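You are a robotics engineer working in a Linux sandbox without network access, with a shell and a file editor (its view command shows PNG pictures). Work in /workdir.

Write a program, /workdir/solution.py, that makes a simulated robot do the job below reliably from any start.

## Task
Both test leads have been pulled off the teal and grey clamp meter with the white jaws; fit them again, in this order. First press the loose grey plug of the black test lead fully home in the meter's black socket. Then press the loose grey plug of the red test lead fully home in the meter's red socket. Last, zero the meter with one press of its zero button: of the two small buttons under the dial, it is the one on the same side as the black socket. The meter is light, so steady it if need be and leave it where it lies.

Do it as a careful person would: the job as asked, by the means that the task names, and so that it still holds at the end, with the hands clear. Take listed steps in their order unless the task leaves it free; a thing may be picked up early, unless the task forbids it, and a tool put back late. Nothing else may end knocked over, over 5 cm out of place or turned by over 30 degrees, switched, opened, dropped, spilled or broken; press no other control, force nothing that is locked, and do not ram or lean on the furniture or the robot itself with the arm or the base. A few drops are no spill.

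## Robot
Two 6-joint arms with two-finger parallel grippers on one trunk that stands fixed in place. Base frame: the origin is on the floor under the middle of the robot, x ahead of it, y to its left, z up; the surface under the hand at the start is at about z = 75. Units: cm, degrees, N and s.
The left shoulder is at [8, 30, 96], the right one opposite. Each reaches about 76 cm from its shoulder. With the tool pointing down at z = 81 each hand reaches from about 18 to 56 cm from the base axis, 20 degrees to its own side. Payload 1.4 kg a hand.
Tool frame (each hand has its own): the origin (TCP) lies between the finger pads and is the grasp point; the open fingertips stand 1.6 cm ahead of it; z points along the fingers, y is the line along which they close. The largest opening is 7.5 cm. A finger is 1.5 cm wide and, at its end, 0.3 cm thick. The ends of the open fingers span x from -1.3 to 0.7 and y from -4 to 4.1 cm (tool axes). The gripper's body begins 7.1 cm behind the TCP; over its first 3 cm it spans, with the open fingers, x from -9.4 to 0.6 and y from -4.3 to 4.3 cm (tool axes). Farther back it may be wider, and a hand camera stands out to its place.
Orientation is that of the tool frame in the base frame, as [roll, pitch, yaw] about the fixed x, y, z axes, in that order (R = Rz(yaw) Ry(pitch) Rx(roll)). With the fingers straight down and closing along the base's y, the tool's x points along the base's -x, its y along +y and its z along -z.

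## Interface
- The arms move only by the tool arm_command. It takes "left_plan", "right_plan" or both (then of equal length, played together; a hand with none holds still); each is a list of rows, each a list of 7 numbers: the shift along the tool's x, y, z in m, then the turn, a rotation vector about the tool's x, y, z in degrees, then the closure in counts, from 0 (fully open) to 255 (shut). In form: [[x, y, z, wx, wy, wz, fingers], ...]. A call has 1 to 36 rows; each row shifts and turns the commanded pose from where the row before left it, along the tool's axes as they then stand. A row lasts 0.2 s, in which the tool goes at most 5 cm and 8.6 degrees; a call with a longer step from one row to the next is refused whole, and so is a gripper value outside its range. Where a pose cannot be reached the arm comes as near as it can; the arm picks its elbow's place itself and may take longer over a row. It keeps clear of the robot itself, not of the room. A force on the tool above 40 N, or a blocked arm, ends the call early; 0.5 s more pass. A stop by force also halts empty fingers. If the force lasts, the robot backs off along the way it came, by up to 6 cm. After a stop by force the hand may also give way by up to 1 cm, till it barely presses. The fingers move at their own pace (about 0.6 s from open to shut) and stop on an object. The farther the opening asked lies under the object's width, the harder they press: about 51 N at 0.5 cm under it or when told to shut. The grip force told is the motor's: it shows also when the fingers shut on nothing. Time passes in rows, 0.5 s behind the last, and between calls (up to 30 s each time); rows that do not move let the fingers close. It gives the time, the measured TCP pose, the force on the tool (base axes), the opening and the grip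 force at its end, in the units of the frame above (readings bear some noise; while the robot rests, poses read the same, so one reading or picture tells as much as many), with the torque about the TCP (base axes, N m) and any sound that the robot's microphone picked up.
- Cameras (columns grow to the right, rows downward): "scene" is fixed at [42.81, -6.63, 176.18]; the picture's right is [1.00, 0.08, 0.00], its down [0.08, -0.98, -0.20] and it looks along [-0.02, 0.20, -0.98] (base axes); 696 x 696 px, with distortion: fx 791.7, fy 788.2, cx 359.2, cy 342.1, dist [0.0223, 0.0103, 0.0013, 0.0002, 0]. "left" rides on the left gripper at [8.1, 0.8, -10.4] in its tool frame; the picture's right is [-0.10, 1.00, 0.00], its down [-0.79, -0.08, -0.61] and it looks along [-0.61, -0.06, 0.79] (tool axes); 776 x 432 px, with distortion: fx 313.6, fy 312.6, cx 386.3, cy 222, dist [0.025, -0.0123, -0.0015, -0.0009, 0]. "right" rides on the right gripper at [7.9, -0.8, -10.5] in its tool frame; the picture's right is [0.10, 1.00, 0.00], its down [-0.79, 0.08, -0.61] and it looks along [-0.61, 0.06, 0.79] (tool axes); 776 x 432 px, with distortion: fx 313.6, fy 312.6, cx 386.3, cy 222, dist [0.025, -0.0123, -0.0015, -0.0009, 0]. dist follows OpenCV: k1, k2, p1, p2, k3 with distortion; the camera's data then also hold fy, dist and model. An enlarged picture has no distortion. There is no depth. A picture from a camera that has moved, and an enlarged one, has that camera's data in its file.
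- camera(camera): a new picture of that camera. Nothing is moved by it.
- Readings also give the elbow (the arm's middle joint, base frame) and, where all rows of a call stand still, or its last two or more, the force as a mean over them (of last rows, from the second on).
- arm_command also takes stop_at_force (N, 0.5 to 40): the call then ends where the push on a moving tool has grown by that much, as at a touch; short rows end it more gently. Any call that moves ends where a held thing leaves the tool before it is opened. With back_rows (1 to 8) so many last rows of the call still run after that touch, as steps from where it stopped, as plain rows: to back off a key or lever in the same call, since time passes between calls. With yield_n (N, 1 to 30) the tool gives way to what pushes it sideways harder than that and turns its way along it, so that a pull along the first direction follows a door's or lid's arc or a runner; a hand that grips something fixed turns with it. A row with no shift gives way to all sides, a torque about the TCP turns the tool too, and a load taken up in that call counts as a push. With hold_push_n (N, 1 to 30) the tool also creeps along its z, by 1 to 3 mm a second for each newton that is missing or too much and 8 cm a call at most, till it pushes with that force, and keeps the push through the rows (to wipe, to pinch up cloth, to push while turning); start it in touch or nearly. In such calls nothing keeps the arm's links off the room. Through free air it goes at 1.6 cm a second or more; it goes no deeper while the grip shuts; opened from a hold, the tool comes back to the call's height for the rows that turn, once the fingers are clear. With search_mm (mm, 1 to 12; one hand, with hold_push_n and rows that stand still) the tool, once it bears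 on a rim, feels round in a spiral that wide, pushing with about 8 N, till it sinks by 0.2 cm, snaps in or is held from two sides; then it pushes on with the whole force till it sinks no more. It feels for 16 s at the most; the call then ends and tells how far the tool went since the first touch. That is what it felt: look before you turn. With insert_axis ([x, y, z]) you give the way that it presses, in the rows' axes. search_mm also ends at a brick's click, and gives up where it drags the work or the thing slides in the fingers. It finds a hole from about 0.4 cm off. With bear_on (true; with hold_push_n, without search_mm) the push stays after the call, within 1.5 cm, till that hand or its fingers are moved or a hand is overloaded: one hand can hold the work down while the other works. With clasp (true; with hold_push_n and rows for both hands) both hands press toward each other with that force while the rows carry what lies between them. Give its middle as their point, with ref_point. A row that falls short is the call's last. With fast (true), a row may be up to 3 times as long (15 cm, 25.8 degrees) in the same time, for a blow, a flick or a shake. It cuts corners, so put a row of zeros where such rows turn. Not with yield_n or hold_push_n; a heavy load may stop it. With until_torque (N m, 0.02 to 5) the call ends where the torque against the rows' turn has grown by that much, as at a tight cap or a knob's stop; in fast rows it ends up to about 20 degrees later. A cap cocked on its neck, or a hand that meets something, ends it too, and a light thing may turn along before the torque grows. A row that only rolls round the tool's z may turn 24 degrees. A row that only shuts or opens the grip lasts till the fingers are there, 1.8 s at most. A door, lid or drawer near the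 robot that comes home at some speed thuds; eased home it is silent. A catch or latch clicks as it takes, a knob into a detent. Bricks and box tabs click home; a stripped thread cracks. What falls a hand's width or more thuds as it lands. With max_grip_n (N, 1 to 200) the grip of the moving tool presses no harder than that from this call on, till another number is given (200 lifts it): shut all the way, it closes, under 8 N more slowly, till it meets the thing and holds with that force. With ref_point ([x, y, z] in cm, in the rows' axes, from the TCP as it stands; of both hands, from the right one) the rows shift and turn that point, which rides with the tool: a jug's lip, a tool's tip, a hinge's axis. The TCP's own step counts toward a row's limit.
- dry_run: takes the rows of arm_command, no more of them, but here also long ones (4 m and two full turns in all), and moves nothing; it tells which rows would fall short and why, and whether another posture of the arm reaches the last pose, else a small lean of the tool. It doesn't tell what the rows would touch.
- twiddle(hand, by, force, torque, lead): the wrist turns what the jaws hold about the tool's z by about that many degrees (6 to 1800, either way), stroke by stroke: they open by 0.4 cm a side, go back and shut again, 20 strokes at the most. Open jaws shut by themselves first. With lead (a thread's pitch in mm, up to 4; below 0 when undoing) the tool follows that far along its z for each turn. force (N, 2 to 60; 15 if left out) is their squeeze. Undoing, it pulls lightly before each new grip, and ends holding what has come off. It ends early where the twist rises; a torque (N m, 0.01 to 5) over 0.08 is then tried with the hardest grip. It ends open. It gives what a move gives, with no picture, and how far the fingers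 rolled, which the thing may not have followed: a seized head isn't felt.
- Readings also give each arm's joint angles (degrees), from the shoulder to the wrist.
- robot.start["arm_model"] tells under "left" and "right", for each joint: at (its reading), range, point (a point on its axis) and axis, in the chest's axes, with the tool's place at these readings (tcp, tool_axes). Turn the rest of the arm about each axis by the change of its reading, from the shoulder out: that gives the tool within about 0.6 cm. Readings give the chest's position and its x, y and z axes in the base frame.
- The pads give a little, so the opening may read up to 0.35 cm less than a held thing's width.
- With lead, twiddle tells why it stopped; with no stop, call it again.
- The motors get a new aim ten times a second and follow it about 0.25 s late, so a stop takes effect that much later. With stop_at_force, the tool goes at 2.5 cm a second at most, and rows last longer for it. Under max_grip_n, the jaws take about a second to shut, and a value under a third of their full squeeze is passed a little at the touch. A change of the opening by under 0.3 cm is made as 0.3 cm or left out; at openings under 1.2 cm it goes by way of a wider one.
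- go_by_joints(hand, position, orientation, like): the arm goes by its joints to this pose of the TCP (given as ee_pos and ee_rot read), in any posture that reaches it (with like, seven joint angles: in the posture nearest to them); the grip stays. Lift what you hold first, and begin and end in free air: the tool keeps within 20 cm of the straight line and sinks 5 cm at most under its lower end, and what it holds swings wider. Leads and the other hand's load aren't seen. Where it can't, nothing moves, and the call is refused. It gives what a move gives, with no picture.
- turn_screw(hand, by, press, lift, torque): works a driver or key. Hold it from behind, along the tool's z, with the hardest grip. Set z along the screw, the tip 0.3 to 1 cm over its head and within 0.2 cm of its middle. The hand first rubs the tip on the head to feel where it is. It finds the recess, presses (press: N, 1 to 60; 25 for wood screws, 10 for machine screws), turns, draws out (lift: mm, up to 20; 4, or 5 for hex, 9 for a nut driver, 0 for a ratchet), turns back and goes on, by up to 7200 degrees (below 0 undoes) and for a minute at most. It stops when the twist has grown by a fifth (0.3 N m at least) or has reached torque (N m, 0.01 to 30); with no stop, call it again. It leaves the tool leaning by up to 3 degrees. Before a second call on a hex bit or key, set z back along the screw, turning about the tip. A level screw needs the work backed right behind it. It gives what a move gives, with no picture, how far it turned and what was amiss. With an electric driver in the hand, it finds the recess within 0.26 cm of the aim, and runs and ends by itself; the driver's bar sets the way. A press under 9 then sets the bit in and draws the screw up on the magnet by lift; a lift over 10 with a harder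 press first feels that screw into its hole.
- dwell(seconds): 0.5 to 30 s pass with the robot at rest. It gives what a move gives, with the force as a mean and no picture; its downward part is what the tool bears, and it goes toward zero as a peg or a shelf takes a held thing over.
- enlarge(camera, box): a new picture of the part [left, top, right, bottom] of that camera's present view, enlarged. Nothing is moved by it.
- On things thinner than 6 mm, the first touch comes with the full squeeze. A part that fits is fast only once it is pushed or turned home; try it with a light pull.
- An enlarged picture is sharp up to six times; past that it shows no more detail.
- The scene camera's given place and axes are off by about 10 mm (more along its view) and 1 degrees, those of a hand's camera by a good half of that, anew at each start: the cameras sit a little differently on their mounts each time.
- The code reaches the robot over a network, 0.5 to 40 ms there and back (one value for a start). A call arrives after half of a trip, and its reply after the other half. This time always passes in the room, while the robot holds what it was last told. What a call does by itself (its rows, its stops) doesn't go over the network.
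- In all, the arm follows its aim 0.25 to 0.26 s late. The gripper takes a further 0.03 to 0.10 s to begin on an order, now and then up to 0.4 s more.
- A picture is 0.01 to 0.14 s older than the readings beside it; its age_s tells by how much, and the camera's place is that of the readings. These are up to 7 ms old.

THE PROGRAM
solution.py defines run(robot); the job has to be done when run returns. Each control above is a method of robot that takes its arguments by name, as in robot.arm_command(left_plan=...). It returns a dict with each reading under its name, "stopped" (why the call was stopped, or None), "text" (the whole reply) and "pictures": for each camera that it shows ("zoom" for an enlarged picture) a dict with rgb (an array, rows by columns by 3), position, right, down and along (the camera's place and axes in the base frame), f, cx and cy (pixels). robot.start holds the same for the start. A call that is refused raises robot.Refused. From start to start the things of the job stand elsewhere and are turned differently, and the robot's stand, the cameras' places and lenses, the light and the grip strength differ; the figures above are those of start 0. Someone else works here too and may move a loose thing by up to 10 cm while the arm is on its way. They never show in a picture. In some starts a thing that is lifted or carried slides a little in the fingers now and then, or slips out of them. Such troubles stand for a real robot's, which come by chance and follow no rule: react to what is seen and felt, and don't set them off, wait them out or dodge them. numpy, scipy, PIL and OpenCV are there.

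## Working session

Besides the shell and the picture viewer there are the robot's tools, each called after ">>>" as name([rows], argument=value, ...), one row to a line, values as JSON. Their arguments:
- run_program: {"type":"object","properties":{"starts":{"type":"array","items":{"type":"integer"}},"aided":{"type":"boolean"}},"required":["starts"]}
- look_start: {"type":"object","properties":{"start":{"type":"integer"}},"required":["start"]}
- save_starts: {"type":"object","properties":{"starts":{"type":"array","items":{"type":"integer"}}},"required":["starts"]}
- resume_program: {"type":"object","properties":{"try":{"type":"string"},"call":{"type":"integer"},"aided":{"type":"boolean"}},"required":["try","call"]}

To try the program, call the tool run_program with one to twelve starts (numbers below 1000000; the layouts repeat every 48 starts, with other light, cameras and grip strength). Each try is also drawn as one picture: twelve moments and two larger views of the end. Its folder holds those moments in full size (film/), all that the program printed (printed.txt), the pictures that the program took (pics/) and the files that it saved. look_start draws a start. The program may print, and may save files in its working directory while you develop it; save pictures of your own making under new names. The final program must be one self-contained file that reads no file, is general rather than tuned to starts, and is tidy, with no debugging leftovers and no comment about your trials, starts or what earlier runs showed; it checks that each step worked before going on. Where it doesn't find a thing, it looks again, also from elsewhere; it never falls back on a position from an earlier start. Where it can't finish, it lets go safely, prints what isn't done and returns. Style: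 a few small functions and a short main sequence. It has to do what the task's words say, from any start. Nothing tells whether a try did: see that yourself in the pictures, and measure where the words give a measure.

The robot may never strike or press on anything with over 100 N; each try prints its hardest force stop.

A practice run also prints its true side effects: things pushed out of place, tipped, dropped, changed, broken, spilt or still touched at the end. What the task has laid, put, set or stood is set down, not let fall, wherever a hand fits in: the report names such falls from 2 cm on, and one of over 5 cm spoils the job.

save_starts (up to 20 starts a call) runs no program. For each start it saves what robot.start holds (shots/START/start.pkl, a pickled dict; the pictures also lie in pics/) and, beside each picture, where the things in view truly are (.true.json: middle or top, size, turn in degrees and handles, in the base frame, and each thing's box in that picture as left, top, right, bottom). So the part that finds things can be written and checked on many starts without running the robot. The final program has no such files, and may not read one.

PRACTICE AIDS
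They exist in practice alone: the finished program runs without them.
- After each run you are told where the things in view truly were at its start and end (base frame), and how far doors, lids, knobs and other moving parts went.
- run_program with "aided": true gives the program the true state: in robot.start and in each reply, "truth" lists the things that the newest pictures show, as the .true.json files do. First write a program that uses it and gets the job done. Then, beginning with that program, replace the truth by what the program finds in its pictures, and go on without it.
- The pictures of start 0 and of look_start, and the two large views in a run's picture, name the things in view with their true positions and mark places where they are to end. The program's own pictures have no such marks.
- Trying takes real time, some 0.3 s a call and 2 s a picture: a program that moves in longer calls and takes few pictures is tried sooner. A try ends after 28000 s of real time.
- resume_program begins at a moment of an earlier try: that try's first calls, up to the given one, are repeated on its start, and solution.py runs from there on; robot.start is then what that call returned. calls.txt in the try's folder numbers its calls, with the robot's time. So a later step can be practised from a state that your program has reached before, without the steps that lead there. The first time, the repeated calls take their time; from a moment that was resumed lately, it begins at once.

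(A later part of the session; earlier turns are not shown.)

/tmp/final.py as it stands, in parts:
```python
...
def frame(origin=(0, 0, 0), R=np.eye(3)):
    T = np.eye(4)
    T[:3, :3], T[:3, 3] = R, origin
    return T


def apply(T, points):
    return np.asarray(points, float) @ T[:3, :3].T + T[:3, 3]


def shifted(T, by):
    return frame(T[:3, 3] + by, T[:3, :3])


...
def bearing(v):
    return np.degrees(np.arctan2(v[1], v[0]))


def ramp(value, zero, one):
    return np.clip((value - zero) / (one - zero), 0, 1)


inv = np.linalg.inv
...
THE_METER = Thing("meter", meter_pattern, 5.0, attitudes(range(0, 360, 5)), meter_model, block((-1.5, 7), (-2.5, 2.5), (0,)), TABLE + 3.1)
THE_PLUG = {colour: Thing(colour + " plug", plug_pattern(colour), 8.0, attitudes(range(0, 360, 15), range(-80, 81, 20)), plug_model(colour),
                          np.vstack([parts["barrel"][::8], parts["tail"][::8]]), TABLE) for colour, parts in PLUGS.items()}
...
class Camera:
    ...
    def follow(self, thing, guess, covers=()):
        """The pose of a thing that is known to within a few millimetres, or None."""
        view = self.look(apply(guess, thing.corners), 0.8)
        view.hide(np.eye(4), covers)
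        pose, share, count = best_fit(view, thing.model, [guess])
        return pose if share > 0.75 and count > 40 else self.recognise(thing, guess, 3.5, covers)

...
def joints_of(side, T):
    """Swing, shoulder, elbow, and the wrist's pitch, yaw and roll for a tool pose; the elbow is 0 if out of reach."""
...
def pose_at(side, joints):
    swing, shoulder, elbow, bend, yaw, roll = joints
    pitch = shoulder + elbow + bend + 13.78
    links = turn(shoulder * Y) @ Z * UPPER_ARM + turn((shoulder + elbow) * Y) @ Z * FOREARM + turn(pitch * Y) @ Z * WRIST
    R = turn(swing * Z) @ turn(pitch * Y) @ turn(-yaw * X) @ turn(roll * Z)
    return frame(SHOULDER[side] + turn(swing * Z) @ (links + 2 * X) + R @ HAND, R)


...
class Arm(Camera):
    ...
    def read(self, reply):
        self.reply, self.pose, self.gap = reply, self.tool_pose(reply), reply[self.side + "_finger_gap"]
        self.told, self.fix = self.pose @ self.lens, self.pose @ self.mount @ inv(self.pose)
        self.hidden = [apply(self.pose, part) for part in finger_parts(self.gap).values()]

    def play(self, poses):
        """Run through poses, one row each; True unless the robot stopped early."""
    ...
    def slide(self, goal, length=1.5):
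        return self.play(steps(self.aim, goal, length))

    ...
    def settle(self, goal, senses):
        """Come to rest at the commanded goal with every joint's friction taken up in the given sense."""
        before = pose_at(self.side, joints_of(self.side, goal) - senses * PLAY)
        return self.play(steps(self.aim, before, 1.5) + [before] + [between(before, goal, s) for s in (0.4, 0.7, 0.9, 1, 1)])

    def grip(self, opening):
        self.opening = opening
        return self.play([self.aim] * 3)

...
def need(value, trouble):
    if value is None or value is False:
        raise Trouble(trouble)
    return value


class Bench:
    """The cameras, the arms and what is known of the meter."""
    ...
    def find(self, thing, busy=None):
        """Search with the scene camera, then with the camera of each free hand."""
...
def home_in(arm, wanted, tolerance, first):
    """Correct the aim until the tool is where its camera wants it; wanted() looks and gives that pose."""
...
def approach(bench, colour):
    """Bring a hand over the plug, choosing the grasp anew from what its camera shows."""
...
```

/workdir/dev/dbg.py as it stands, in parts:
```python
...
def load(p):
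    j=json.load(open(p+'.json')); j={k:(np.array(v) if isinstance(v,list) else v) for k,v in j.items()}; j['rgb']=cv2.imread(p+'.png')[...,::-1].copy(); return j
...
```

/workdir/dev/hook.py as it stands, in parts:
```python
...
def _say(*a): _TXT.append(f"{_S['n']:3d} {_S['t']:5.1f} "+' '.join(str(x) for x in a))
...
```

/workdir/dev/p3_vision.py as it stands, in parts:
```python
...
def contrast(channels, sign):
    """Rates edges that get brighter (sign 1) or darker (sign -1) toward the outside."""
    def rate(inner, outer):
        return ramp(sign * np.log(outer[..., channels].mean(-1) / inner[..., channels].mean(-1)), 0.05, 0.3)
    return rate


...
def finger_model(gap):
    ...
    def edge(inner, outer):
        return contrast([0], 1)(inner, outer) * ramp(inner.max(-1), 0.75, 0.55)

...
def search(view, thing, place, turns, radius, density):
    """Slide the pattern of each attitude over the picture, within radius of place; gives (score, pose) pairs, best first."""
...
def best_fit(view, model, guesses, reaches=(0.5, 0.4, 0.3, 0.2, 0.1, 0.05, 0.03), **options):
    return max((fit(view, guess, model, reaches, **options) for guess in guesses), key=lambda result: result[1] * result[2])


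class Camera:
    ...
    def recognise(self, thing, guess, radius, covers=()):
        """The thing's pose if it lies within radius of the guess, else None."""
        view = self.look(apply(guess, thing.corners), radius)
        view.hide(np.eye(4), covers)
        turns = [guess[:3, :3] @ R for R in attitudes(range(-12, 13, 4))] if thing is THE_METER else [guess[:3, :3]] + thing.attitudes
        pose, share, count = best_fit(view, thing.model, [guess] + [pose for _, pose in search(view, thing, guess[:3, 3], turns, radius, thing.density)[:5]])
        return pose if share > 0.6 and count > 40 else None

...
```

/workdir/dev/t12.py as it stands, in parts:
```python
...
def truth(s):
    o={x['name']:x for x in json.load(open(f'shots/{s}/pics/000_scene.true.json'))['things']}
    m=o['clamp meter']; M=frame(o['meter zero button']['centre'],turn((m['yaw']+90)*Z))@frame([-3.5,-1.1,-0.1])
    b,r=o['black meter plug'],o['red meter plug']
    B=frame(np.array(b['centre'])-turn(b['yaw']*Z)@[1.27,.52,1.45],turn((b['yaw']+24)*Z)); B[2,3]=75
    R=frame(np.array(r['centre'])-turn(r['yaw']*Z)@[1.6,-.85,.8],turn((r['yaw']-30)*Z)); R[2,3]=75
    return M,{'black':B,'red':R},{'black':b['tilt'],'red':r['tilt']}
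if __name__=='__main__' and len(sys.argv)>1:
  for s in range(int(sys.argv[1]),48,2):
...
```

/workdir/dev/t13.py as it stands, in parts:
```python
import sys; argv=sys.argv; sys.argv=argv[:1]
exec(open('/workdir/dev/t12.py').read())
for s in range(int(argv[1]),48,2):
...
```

View /workdir/viz/b.png

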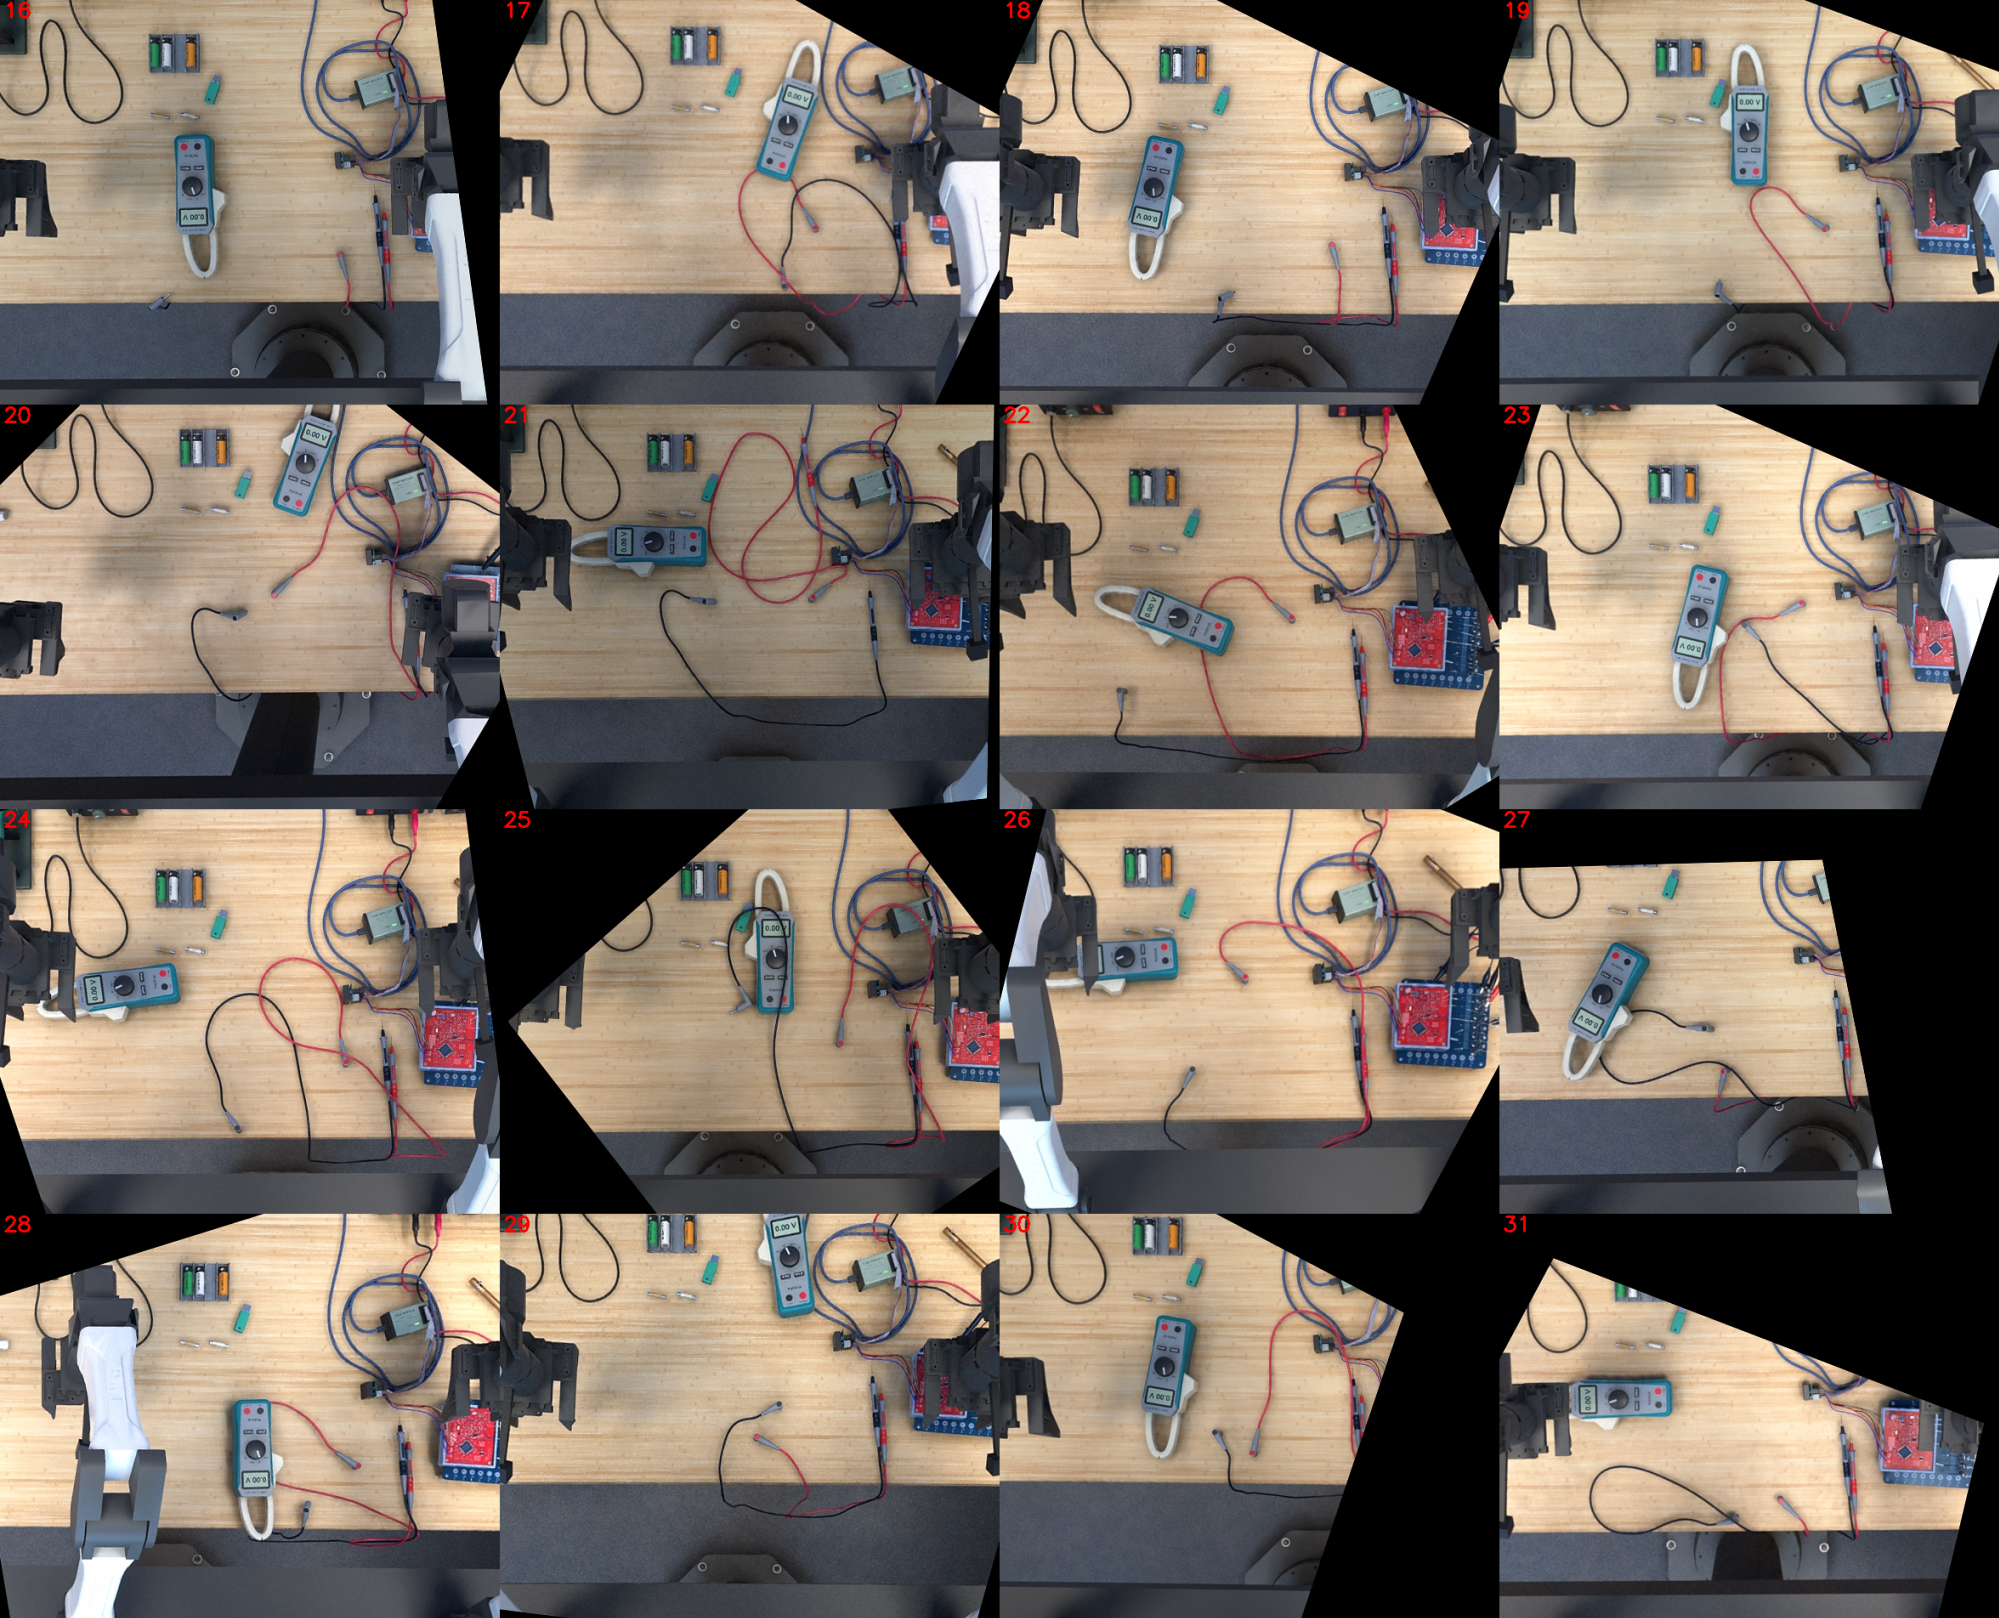

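View /workdir/viz/a.png

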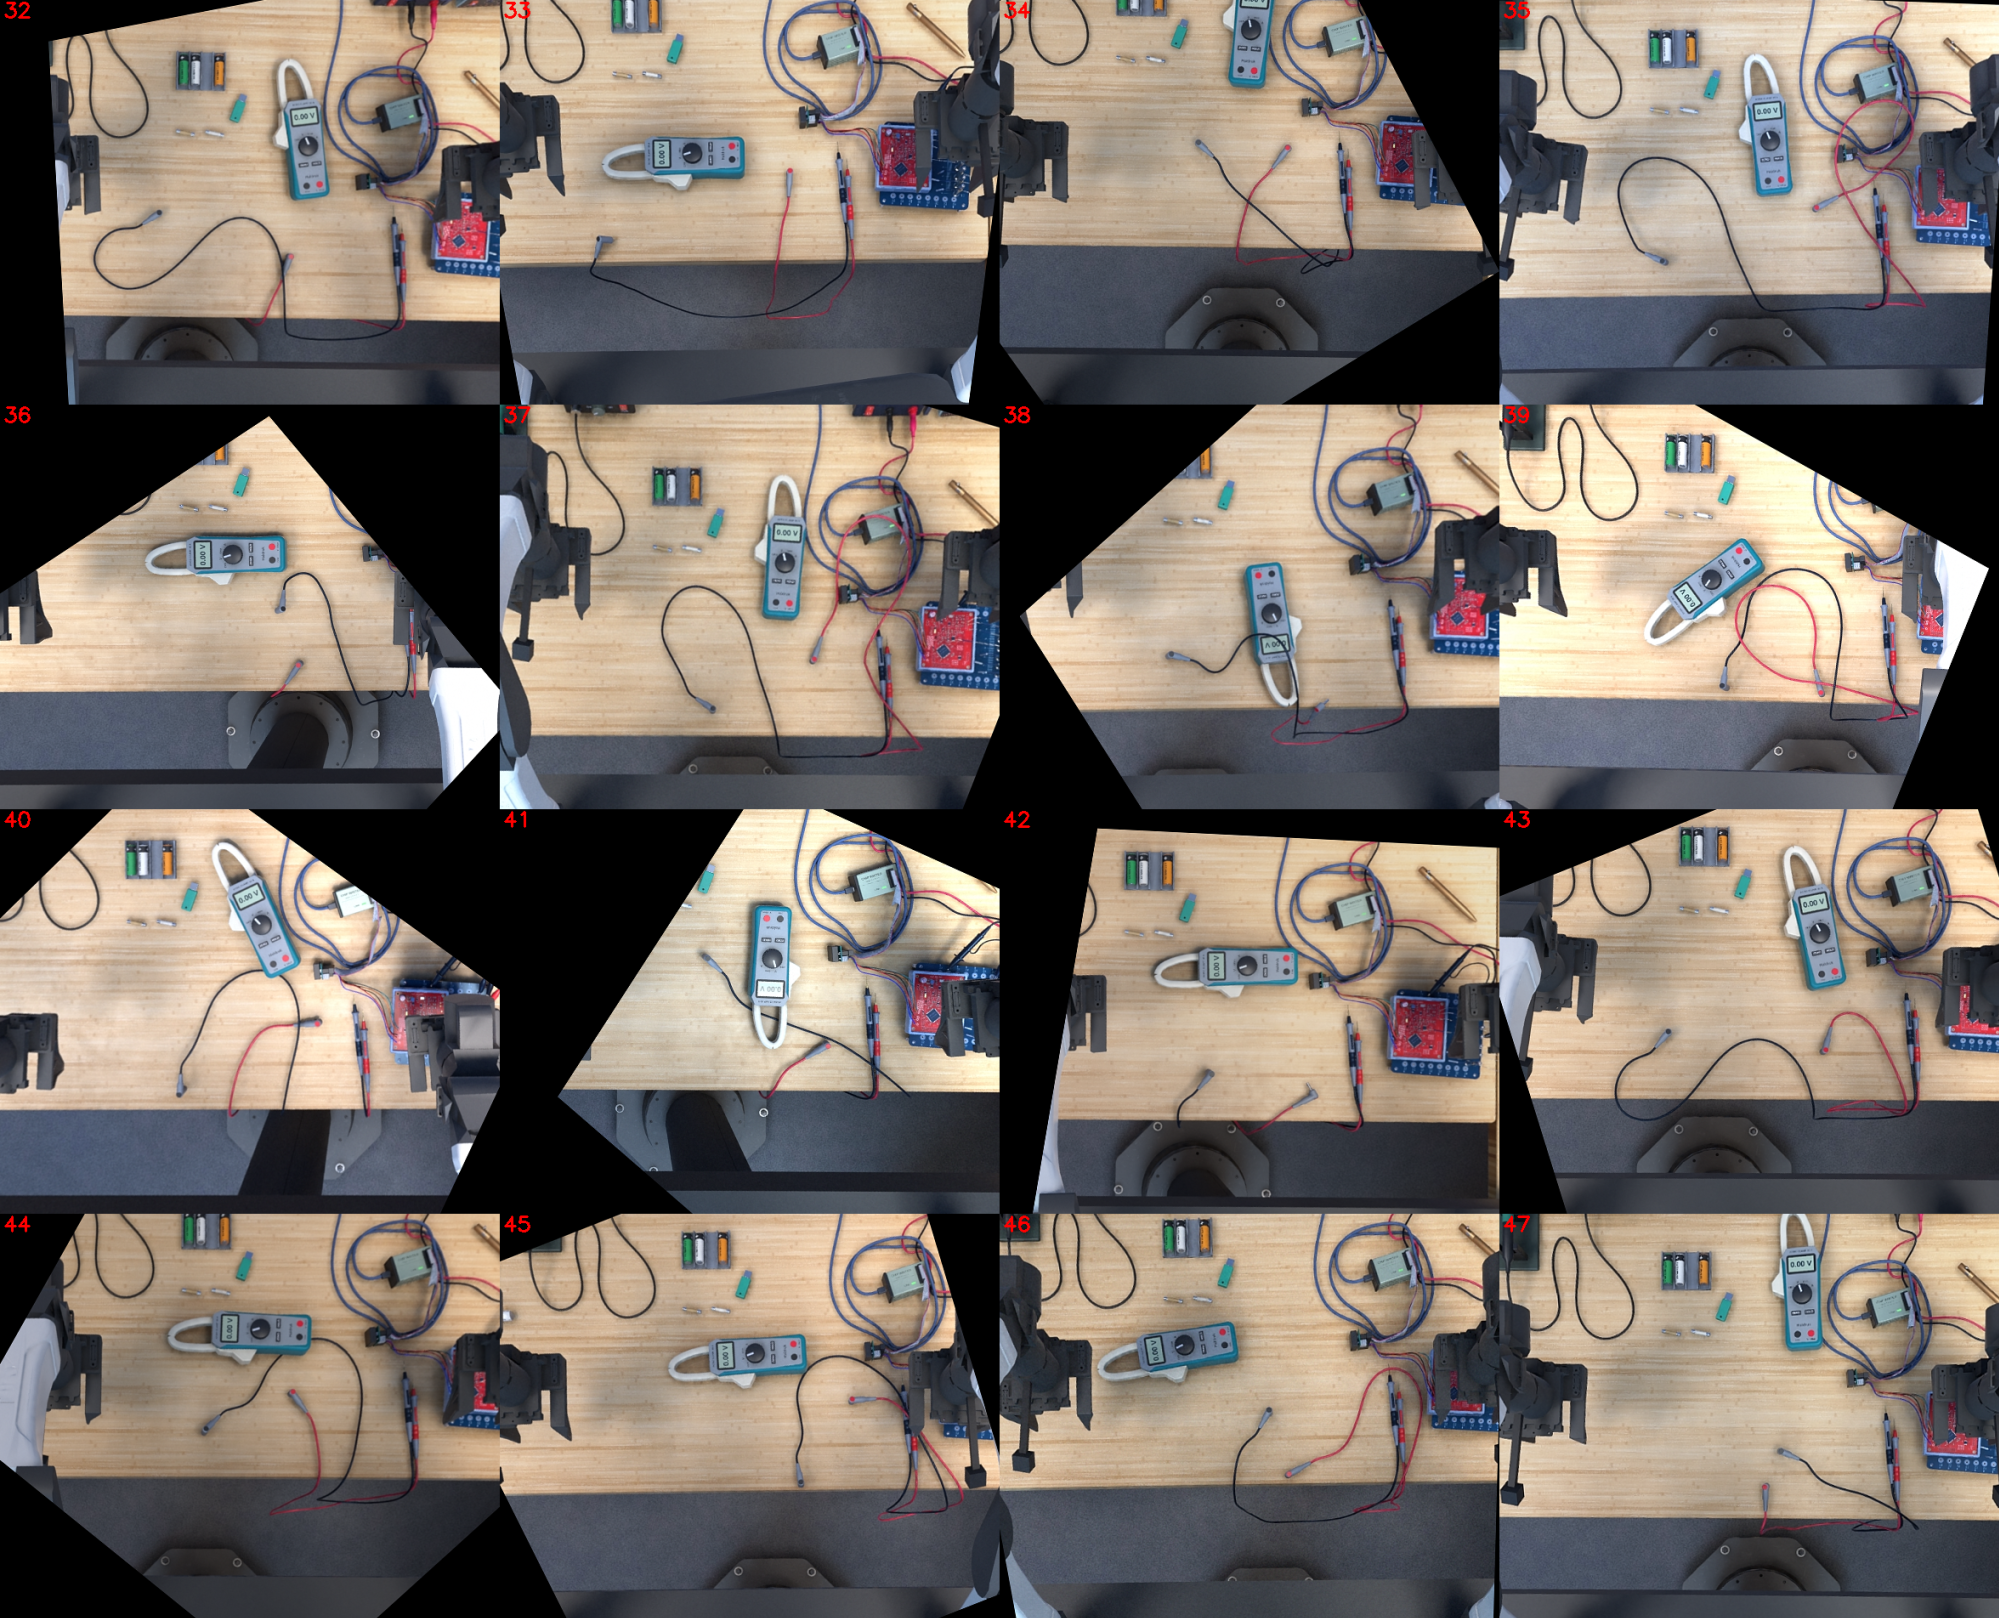

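```bash
cd /workdir; cat dev/build.sh; python - <<'EOF'
import re
p='dev/p3_vision.py'; s=open(p).read()
s=s.replace("return contrast([0], 1)(inner, outer) * ramp(inner.max(-1), 0.75, 0.55)","return np.maximum(contrast([0], 1)(inner, outer), contrast([2], 1)(inner, outer)) * ramp(inner.max(-1), 0.75, 0.55)")
s=s.replace("""        pose, share, count = best_fit(view, thing.model, [guess] + [pose for _, pose in search(view, thing, guess[:3, 3], turns, radius, thing.density)[:5]])
""","""        found = [pose for _, pose in search(view, thing, guess[:3, 3], turns, radius, thing.density)[:5]]
        pose, share, count = best_fit(view, thing.model, [guess, frame(found[0][:3, 3], guess[:3, :3])] + found)
""")
open(p,'w').write(s)
exec(open('dev/t12.py').read().split("if __name__")[0])
for s in (2,17,13,44,27,41,22,28):
    M,P,T=truth(s); print(s,M[:3,3],round(bearing(M[:3,0])),{c:(apply(inv(M),P[c][:3,3])[:2],round(bearing((inv(M)@P[c])[:3,0])),T[c]) for c in P})
print(json.load(open('shots/2/pics/000_scene.true.json'))['things'][:4])
EOF
```

```text
cd /workdir; cat dev/p[1-6]_*.py > /tmp/final.py; if [ "$1" = final ]; then cp /tmp/final.py solution.py; else cat /tmp/final.py dev/hook.py $1 > solution.py; fi; python3 -c "exec(open('solution.py').read())" && wc -l solution.py
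2 [47.12  0.9  78.3 ] -30 {'black': (array([-5.73, -8.43]), 64, 22), 'red': (array([ -8.17, -17.  ]), -127, 0)}
17 [49.63 -6.46 78.3 ] -18 {'black': (array([-18.97,  -7.65]), 23, 4), 'red': (array([-8.01, -9.54]), 48, 8)}
13 [51.94  8.08 78.4 ] 89 {'black': (array([ 4.56, 16.77]), -76, 7), 'red': (array([-6.35, 16.32]), -82, 10)}
44 [56.58 -7.44 78.4 ] 88 {'black': (array([14.68, 16.52]), -134, 0), 'red': (array([0.12, 9.46]), 128, 3)}
27 [51.09 17.87 78.3 ] 151 {'black': (array([ 3.68, 17.04]), -67, 6), 'red': (array([ 8.53, 22.71]), 9, 19)}
41 [57.34 -4.72 78.  ] 178 {'black': (array([  6.94, -10.56]), 49, 3), 'red': (array([20.77, 10.51]), -56, 7)}
22 [39.37  6.34 78.4 ] 69 {'black': (array([11.42, 14.24]), 113, 7), 'red': (array([-10.39,  -7.22]), -23, 9)}
28 [42.46 -0.08 78.4 ] -178 {'black': (array([15.93,  9.54]), -3, 40), 'red': (array([ 9.44, 18.29]), -129, 6)}
[{'name': 'black meter plug', 'centre': [39.1, -2.8, 76.0], 'size': [3.6, 2.2, 2.9], 'yaw': 10.0, 'tilt': 22, 'foot_top_z': [73.9, 78.1], 'box': [302, 387, 328, 424]}, {'name': 'clamp meter', 'centre': [55.7, -4.1, 76.7], 'size': [6.0, 24.1, 3.1], 'yaw': -120.0, 'tilt': 2, 'foot_top_z': [74.8, 78.5], 'box': [52, 433, 283, 502]}, {'name': 'red meter plug', 'centre': [29.9, -10.5, 75.8], 'size': [4.3, 2.8, 1.6], 'yaw': -127.0, 'tilt': 0, 'foot_top_z': [75.0, 76.6], 'box': [343, 286, 374, 323]}, {'name': 'meter zero button', 'centre': [50.7, 0.1, 78.4], 'handles': [[50.7, 0.1, 78.6]], 'moves': 'slides', 'axis': [-0.02, 0.01, -1.0], 'now': -0.0, 'shut_open': [0.0, 0.1], 'box': [219, 472, 227, 487]}]
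```

```bash
cd /workdir; cat > dev/e7.py <<'EOF'

# ---- experiment: low pulls
CASES={(47.1,0.9):('black',(-19,-6)),(49.6,-6.5):('red',(-20,-7)),(51.9,8.1):('black',(-18,9)),(56.6,-7.4):('black',(16,27)),
       (51.1,17.9):('black',(-8,9)),(57.3,-4.7):('black',(-5,-7)),(39.4,6.3):('red',(-22,0)),(42.5,-0.1):('red',(-19,10))}
def _truth(robot,tag):
    t=robot.camera(camera='scene').get('truth') or []
    m=[(x['centre'],x['yaw'],x['tilt']) for x in t if x['name']=='clamp meter']
    _say('TRUTH',tag,m)
def _run(robot):
    bench=Bench(robot); bench.meter=bench.find(THE_METER)
    colour,goal=CASES[min(CASES,key=lambda k:np.hypot(*(bench.meter[:2,3]-k)))]
    _truth(robot,'start')
    arm, plug, grasp = approach(bench, colour)
    above = grasp.righting @ frame(2.3 * Z) @ grasp.tool
    def wanted():
        nonlocal plug
        plug = need(arm.follow(THE_PLUG[colour], plug), "the plug is not where it was")
        return plug @ above
    arm.opening = grasp.opening
    rest = home_in(arm, wanted, 0.2, plug @ above)
    up = (plug @ grasp.righting)[:3, 2]
    arm.slide(shifted(arm.aim, rest - 2.3 * up), 0.6)
    arm.grip(0)
    arm.slide(shifted(arm.aim, 2.2 * Z))
    _truth(robot,'lifted')
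    by=apply(bench.meter,(*goal,0))-plug[:3,3]; by[2]=0
    for k in range(5):
        arm.slide(shifted(arm.aim,by/5),1.0); _truth(robot,f'{by[:2]*(k+1)/5}')
    arm.slide(shifted(arm.aim, 4 * Z)); _truth(robot,'up')
    s=np.array([1,1,1,-1,-1,0]); q=joints_of(arm.side,arm.aim)
    arm.settle(arm.aim,s+[0,0,0,0,0,1]); q0=joints_of(arm.side,arm.pose)
    for k in list(range(1,11)):
        arm.play([pose_at(arm.side,q+s*k*0.12)]); _say('STEP',k,(joints_of(arm.side,arm.pose)-q0)*s)
EOF
sh dev/build.sh dev/e7.py
```

```text
1001 solution.py
```

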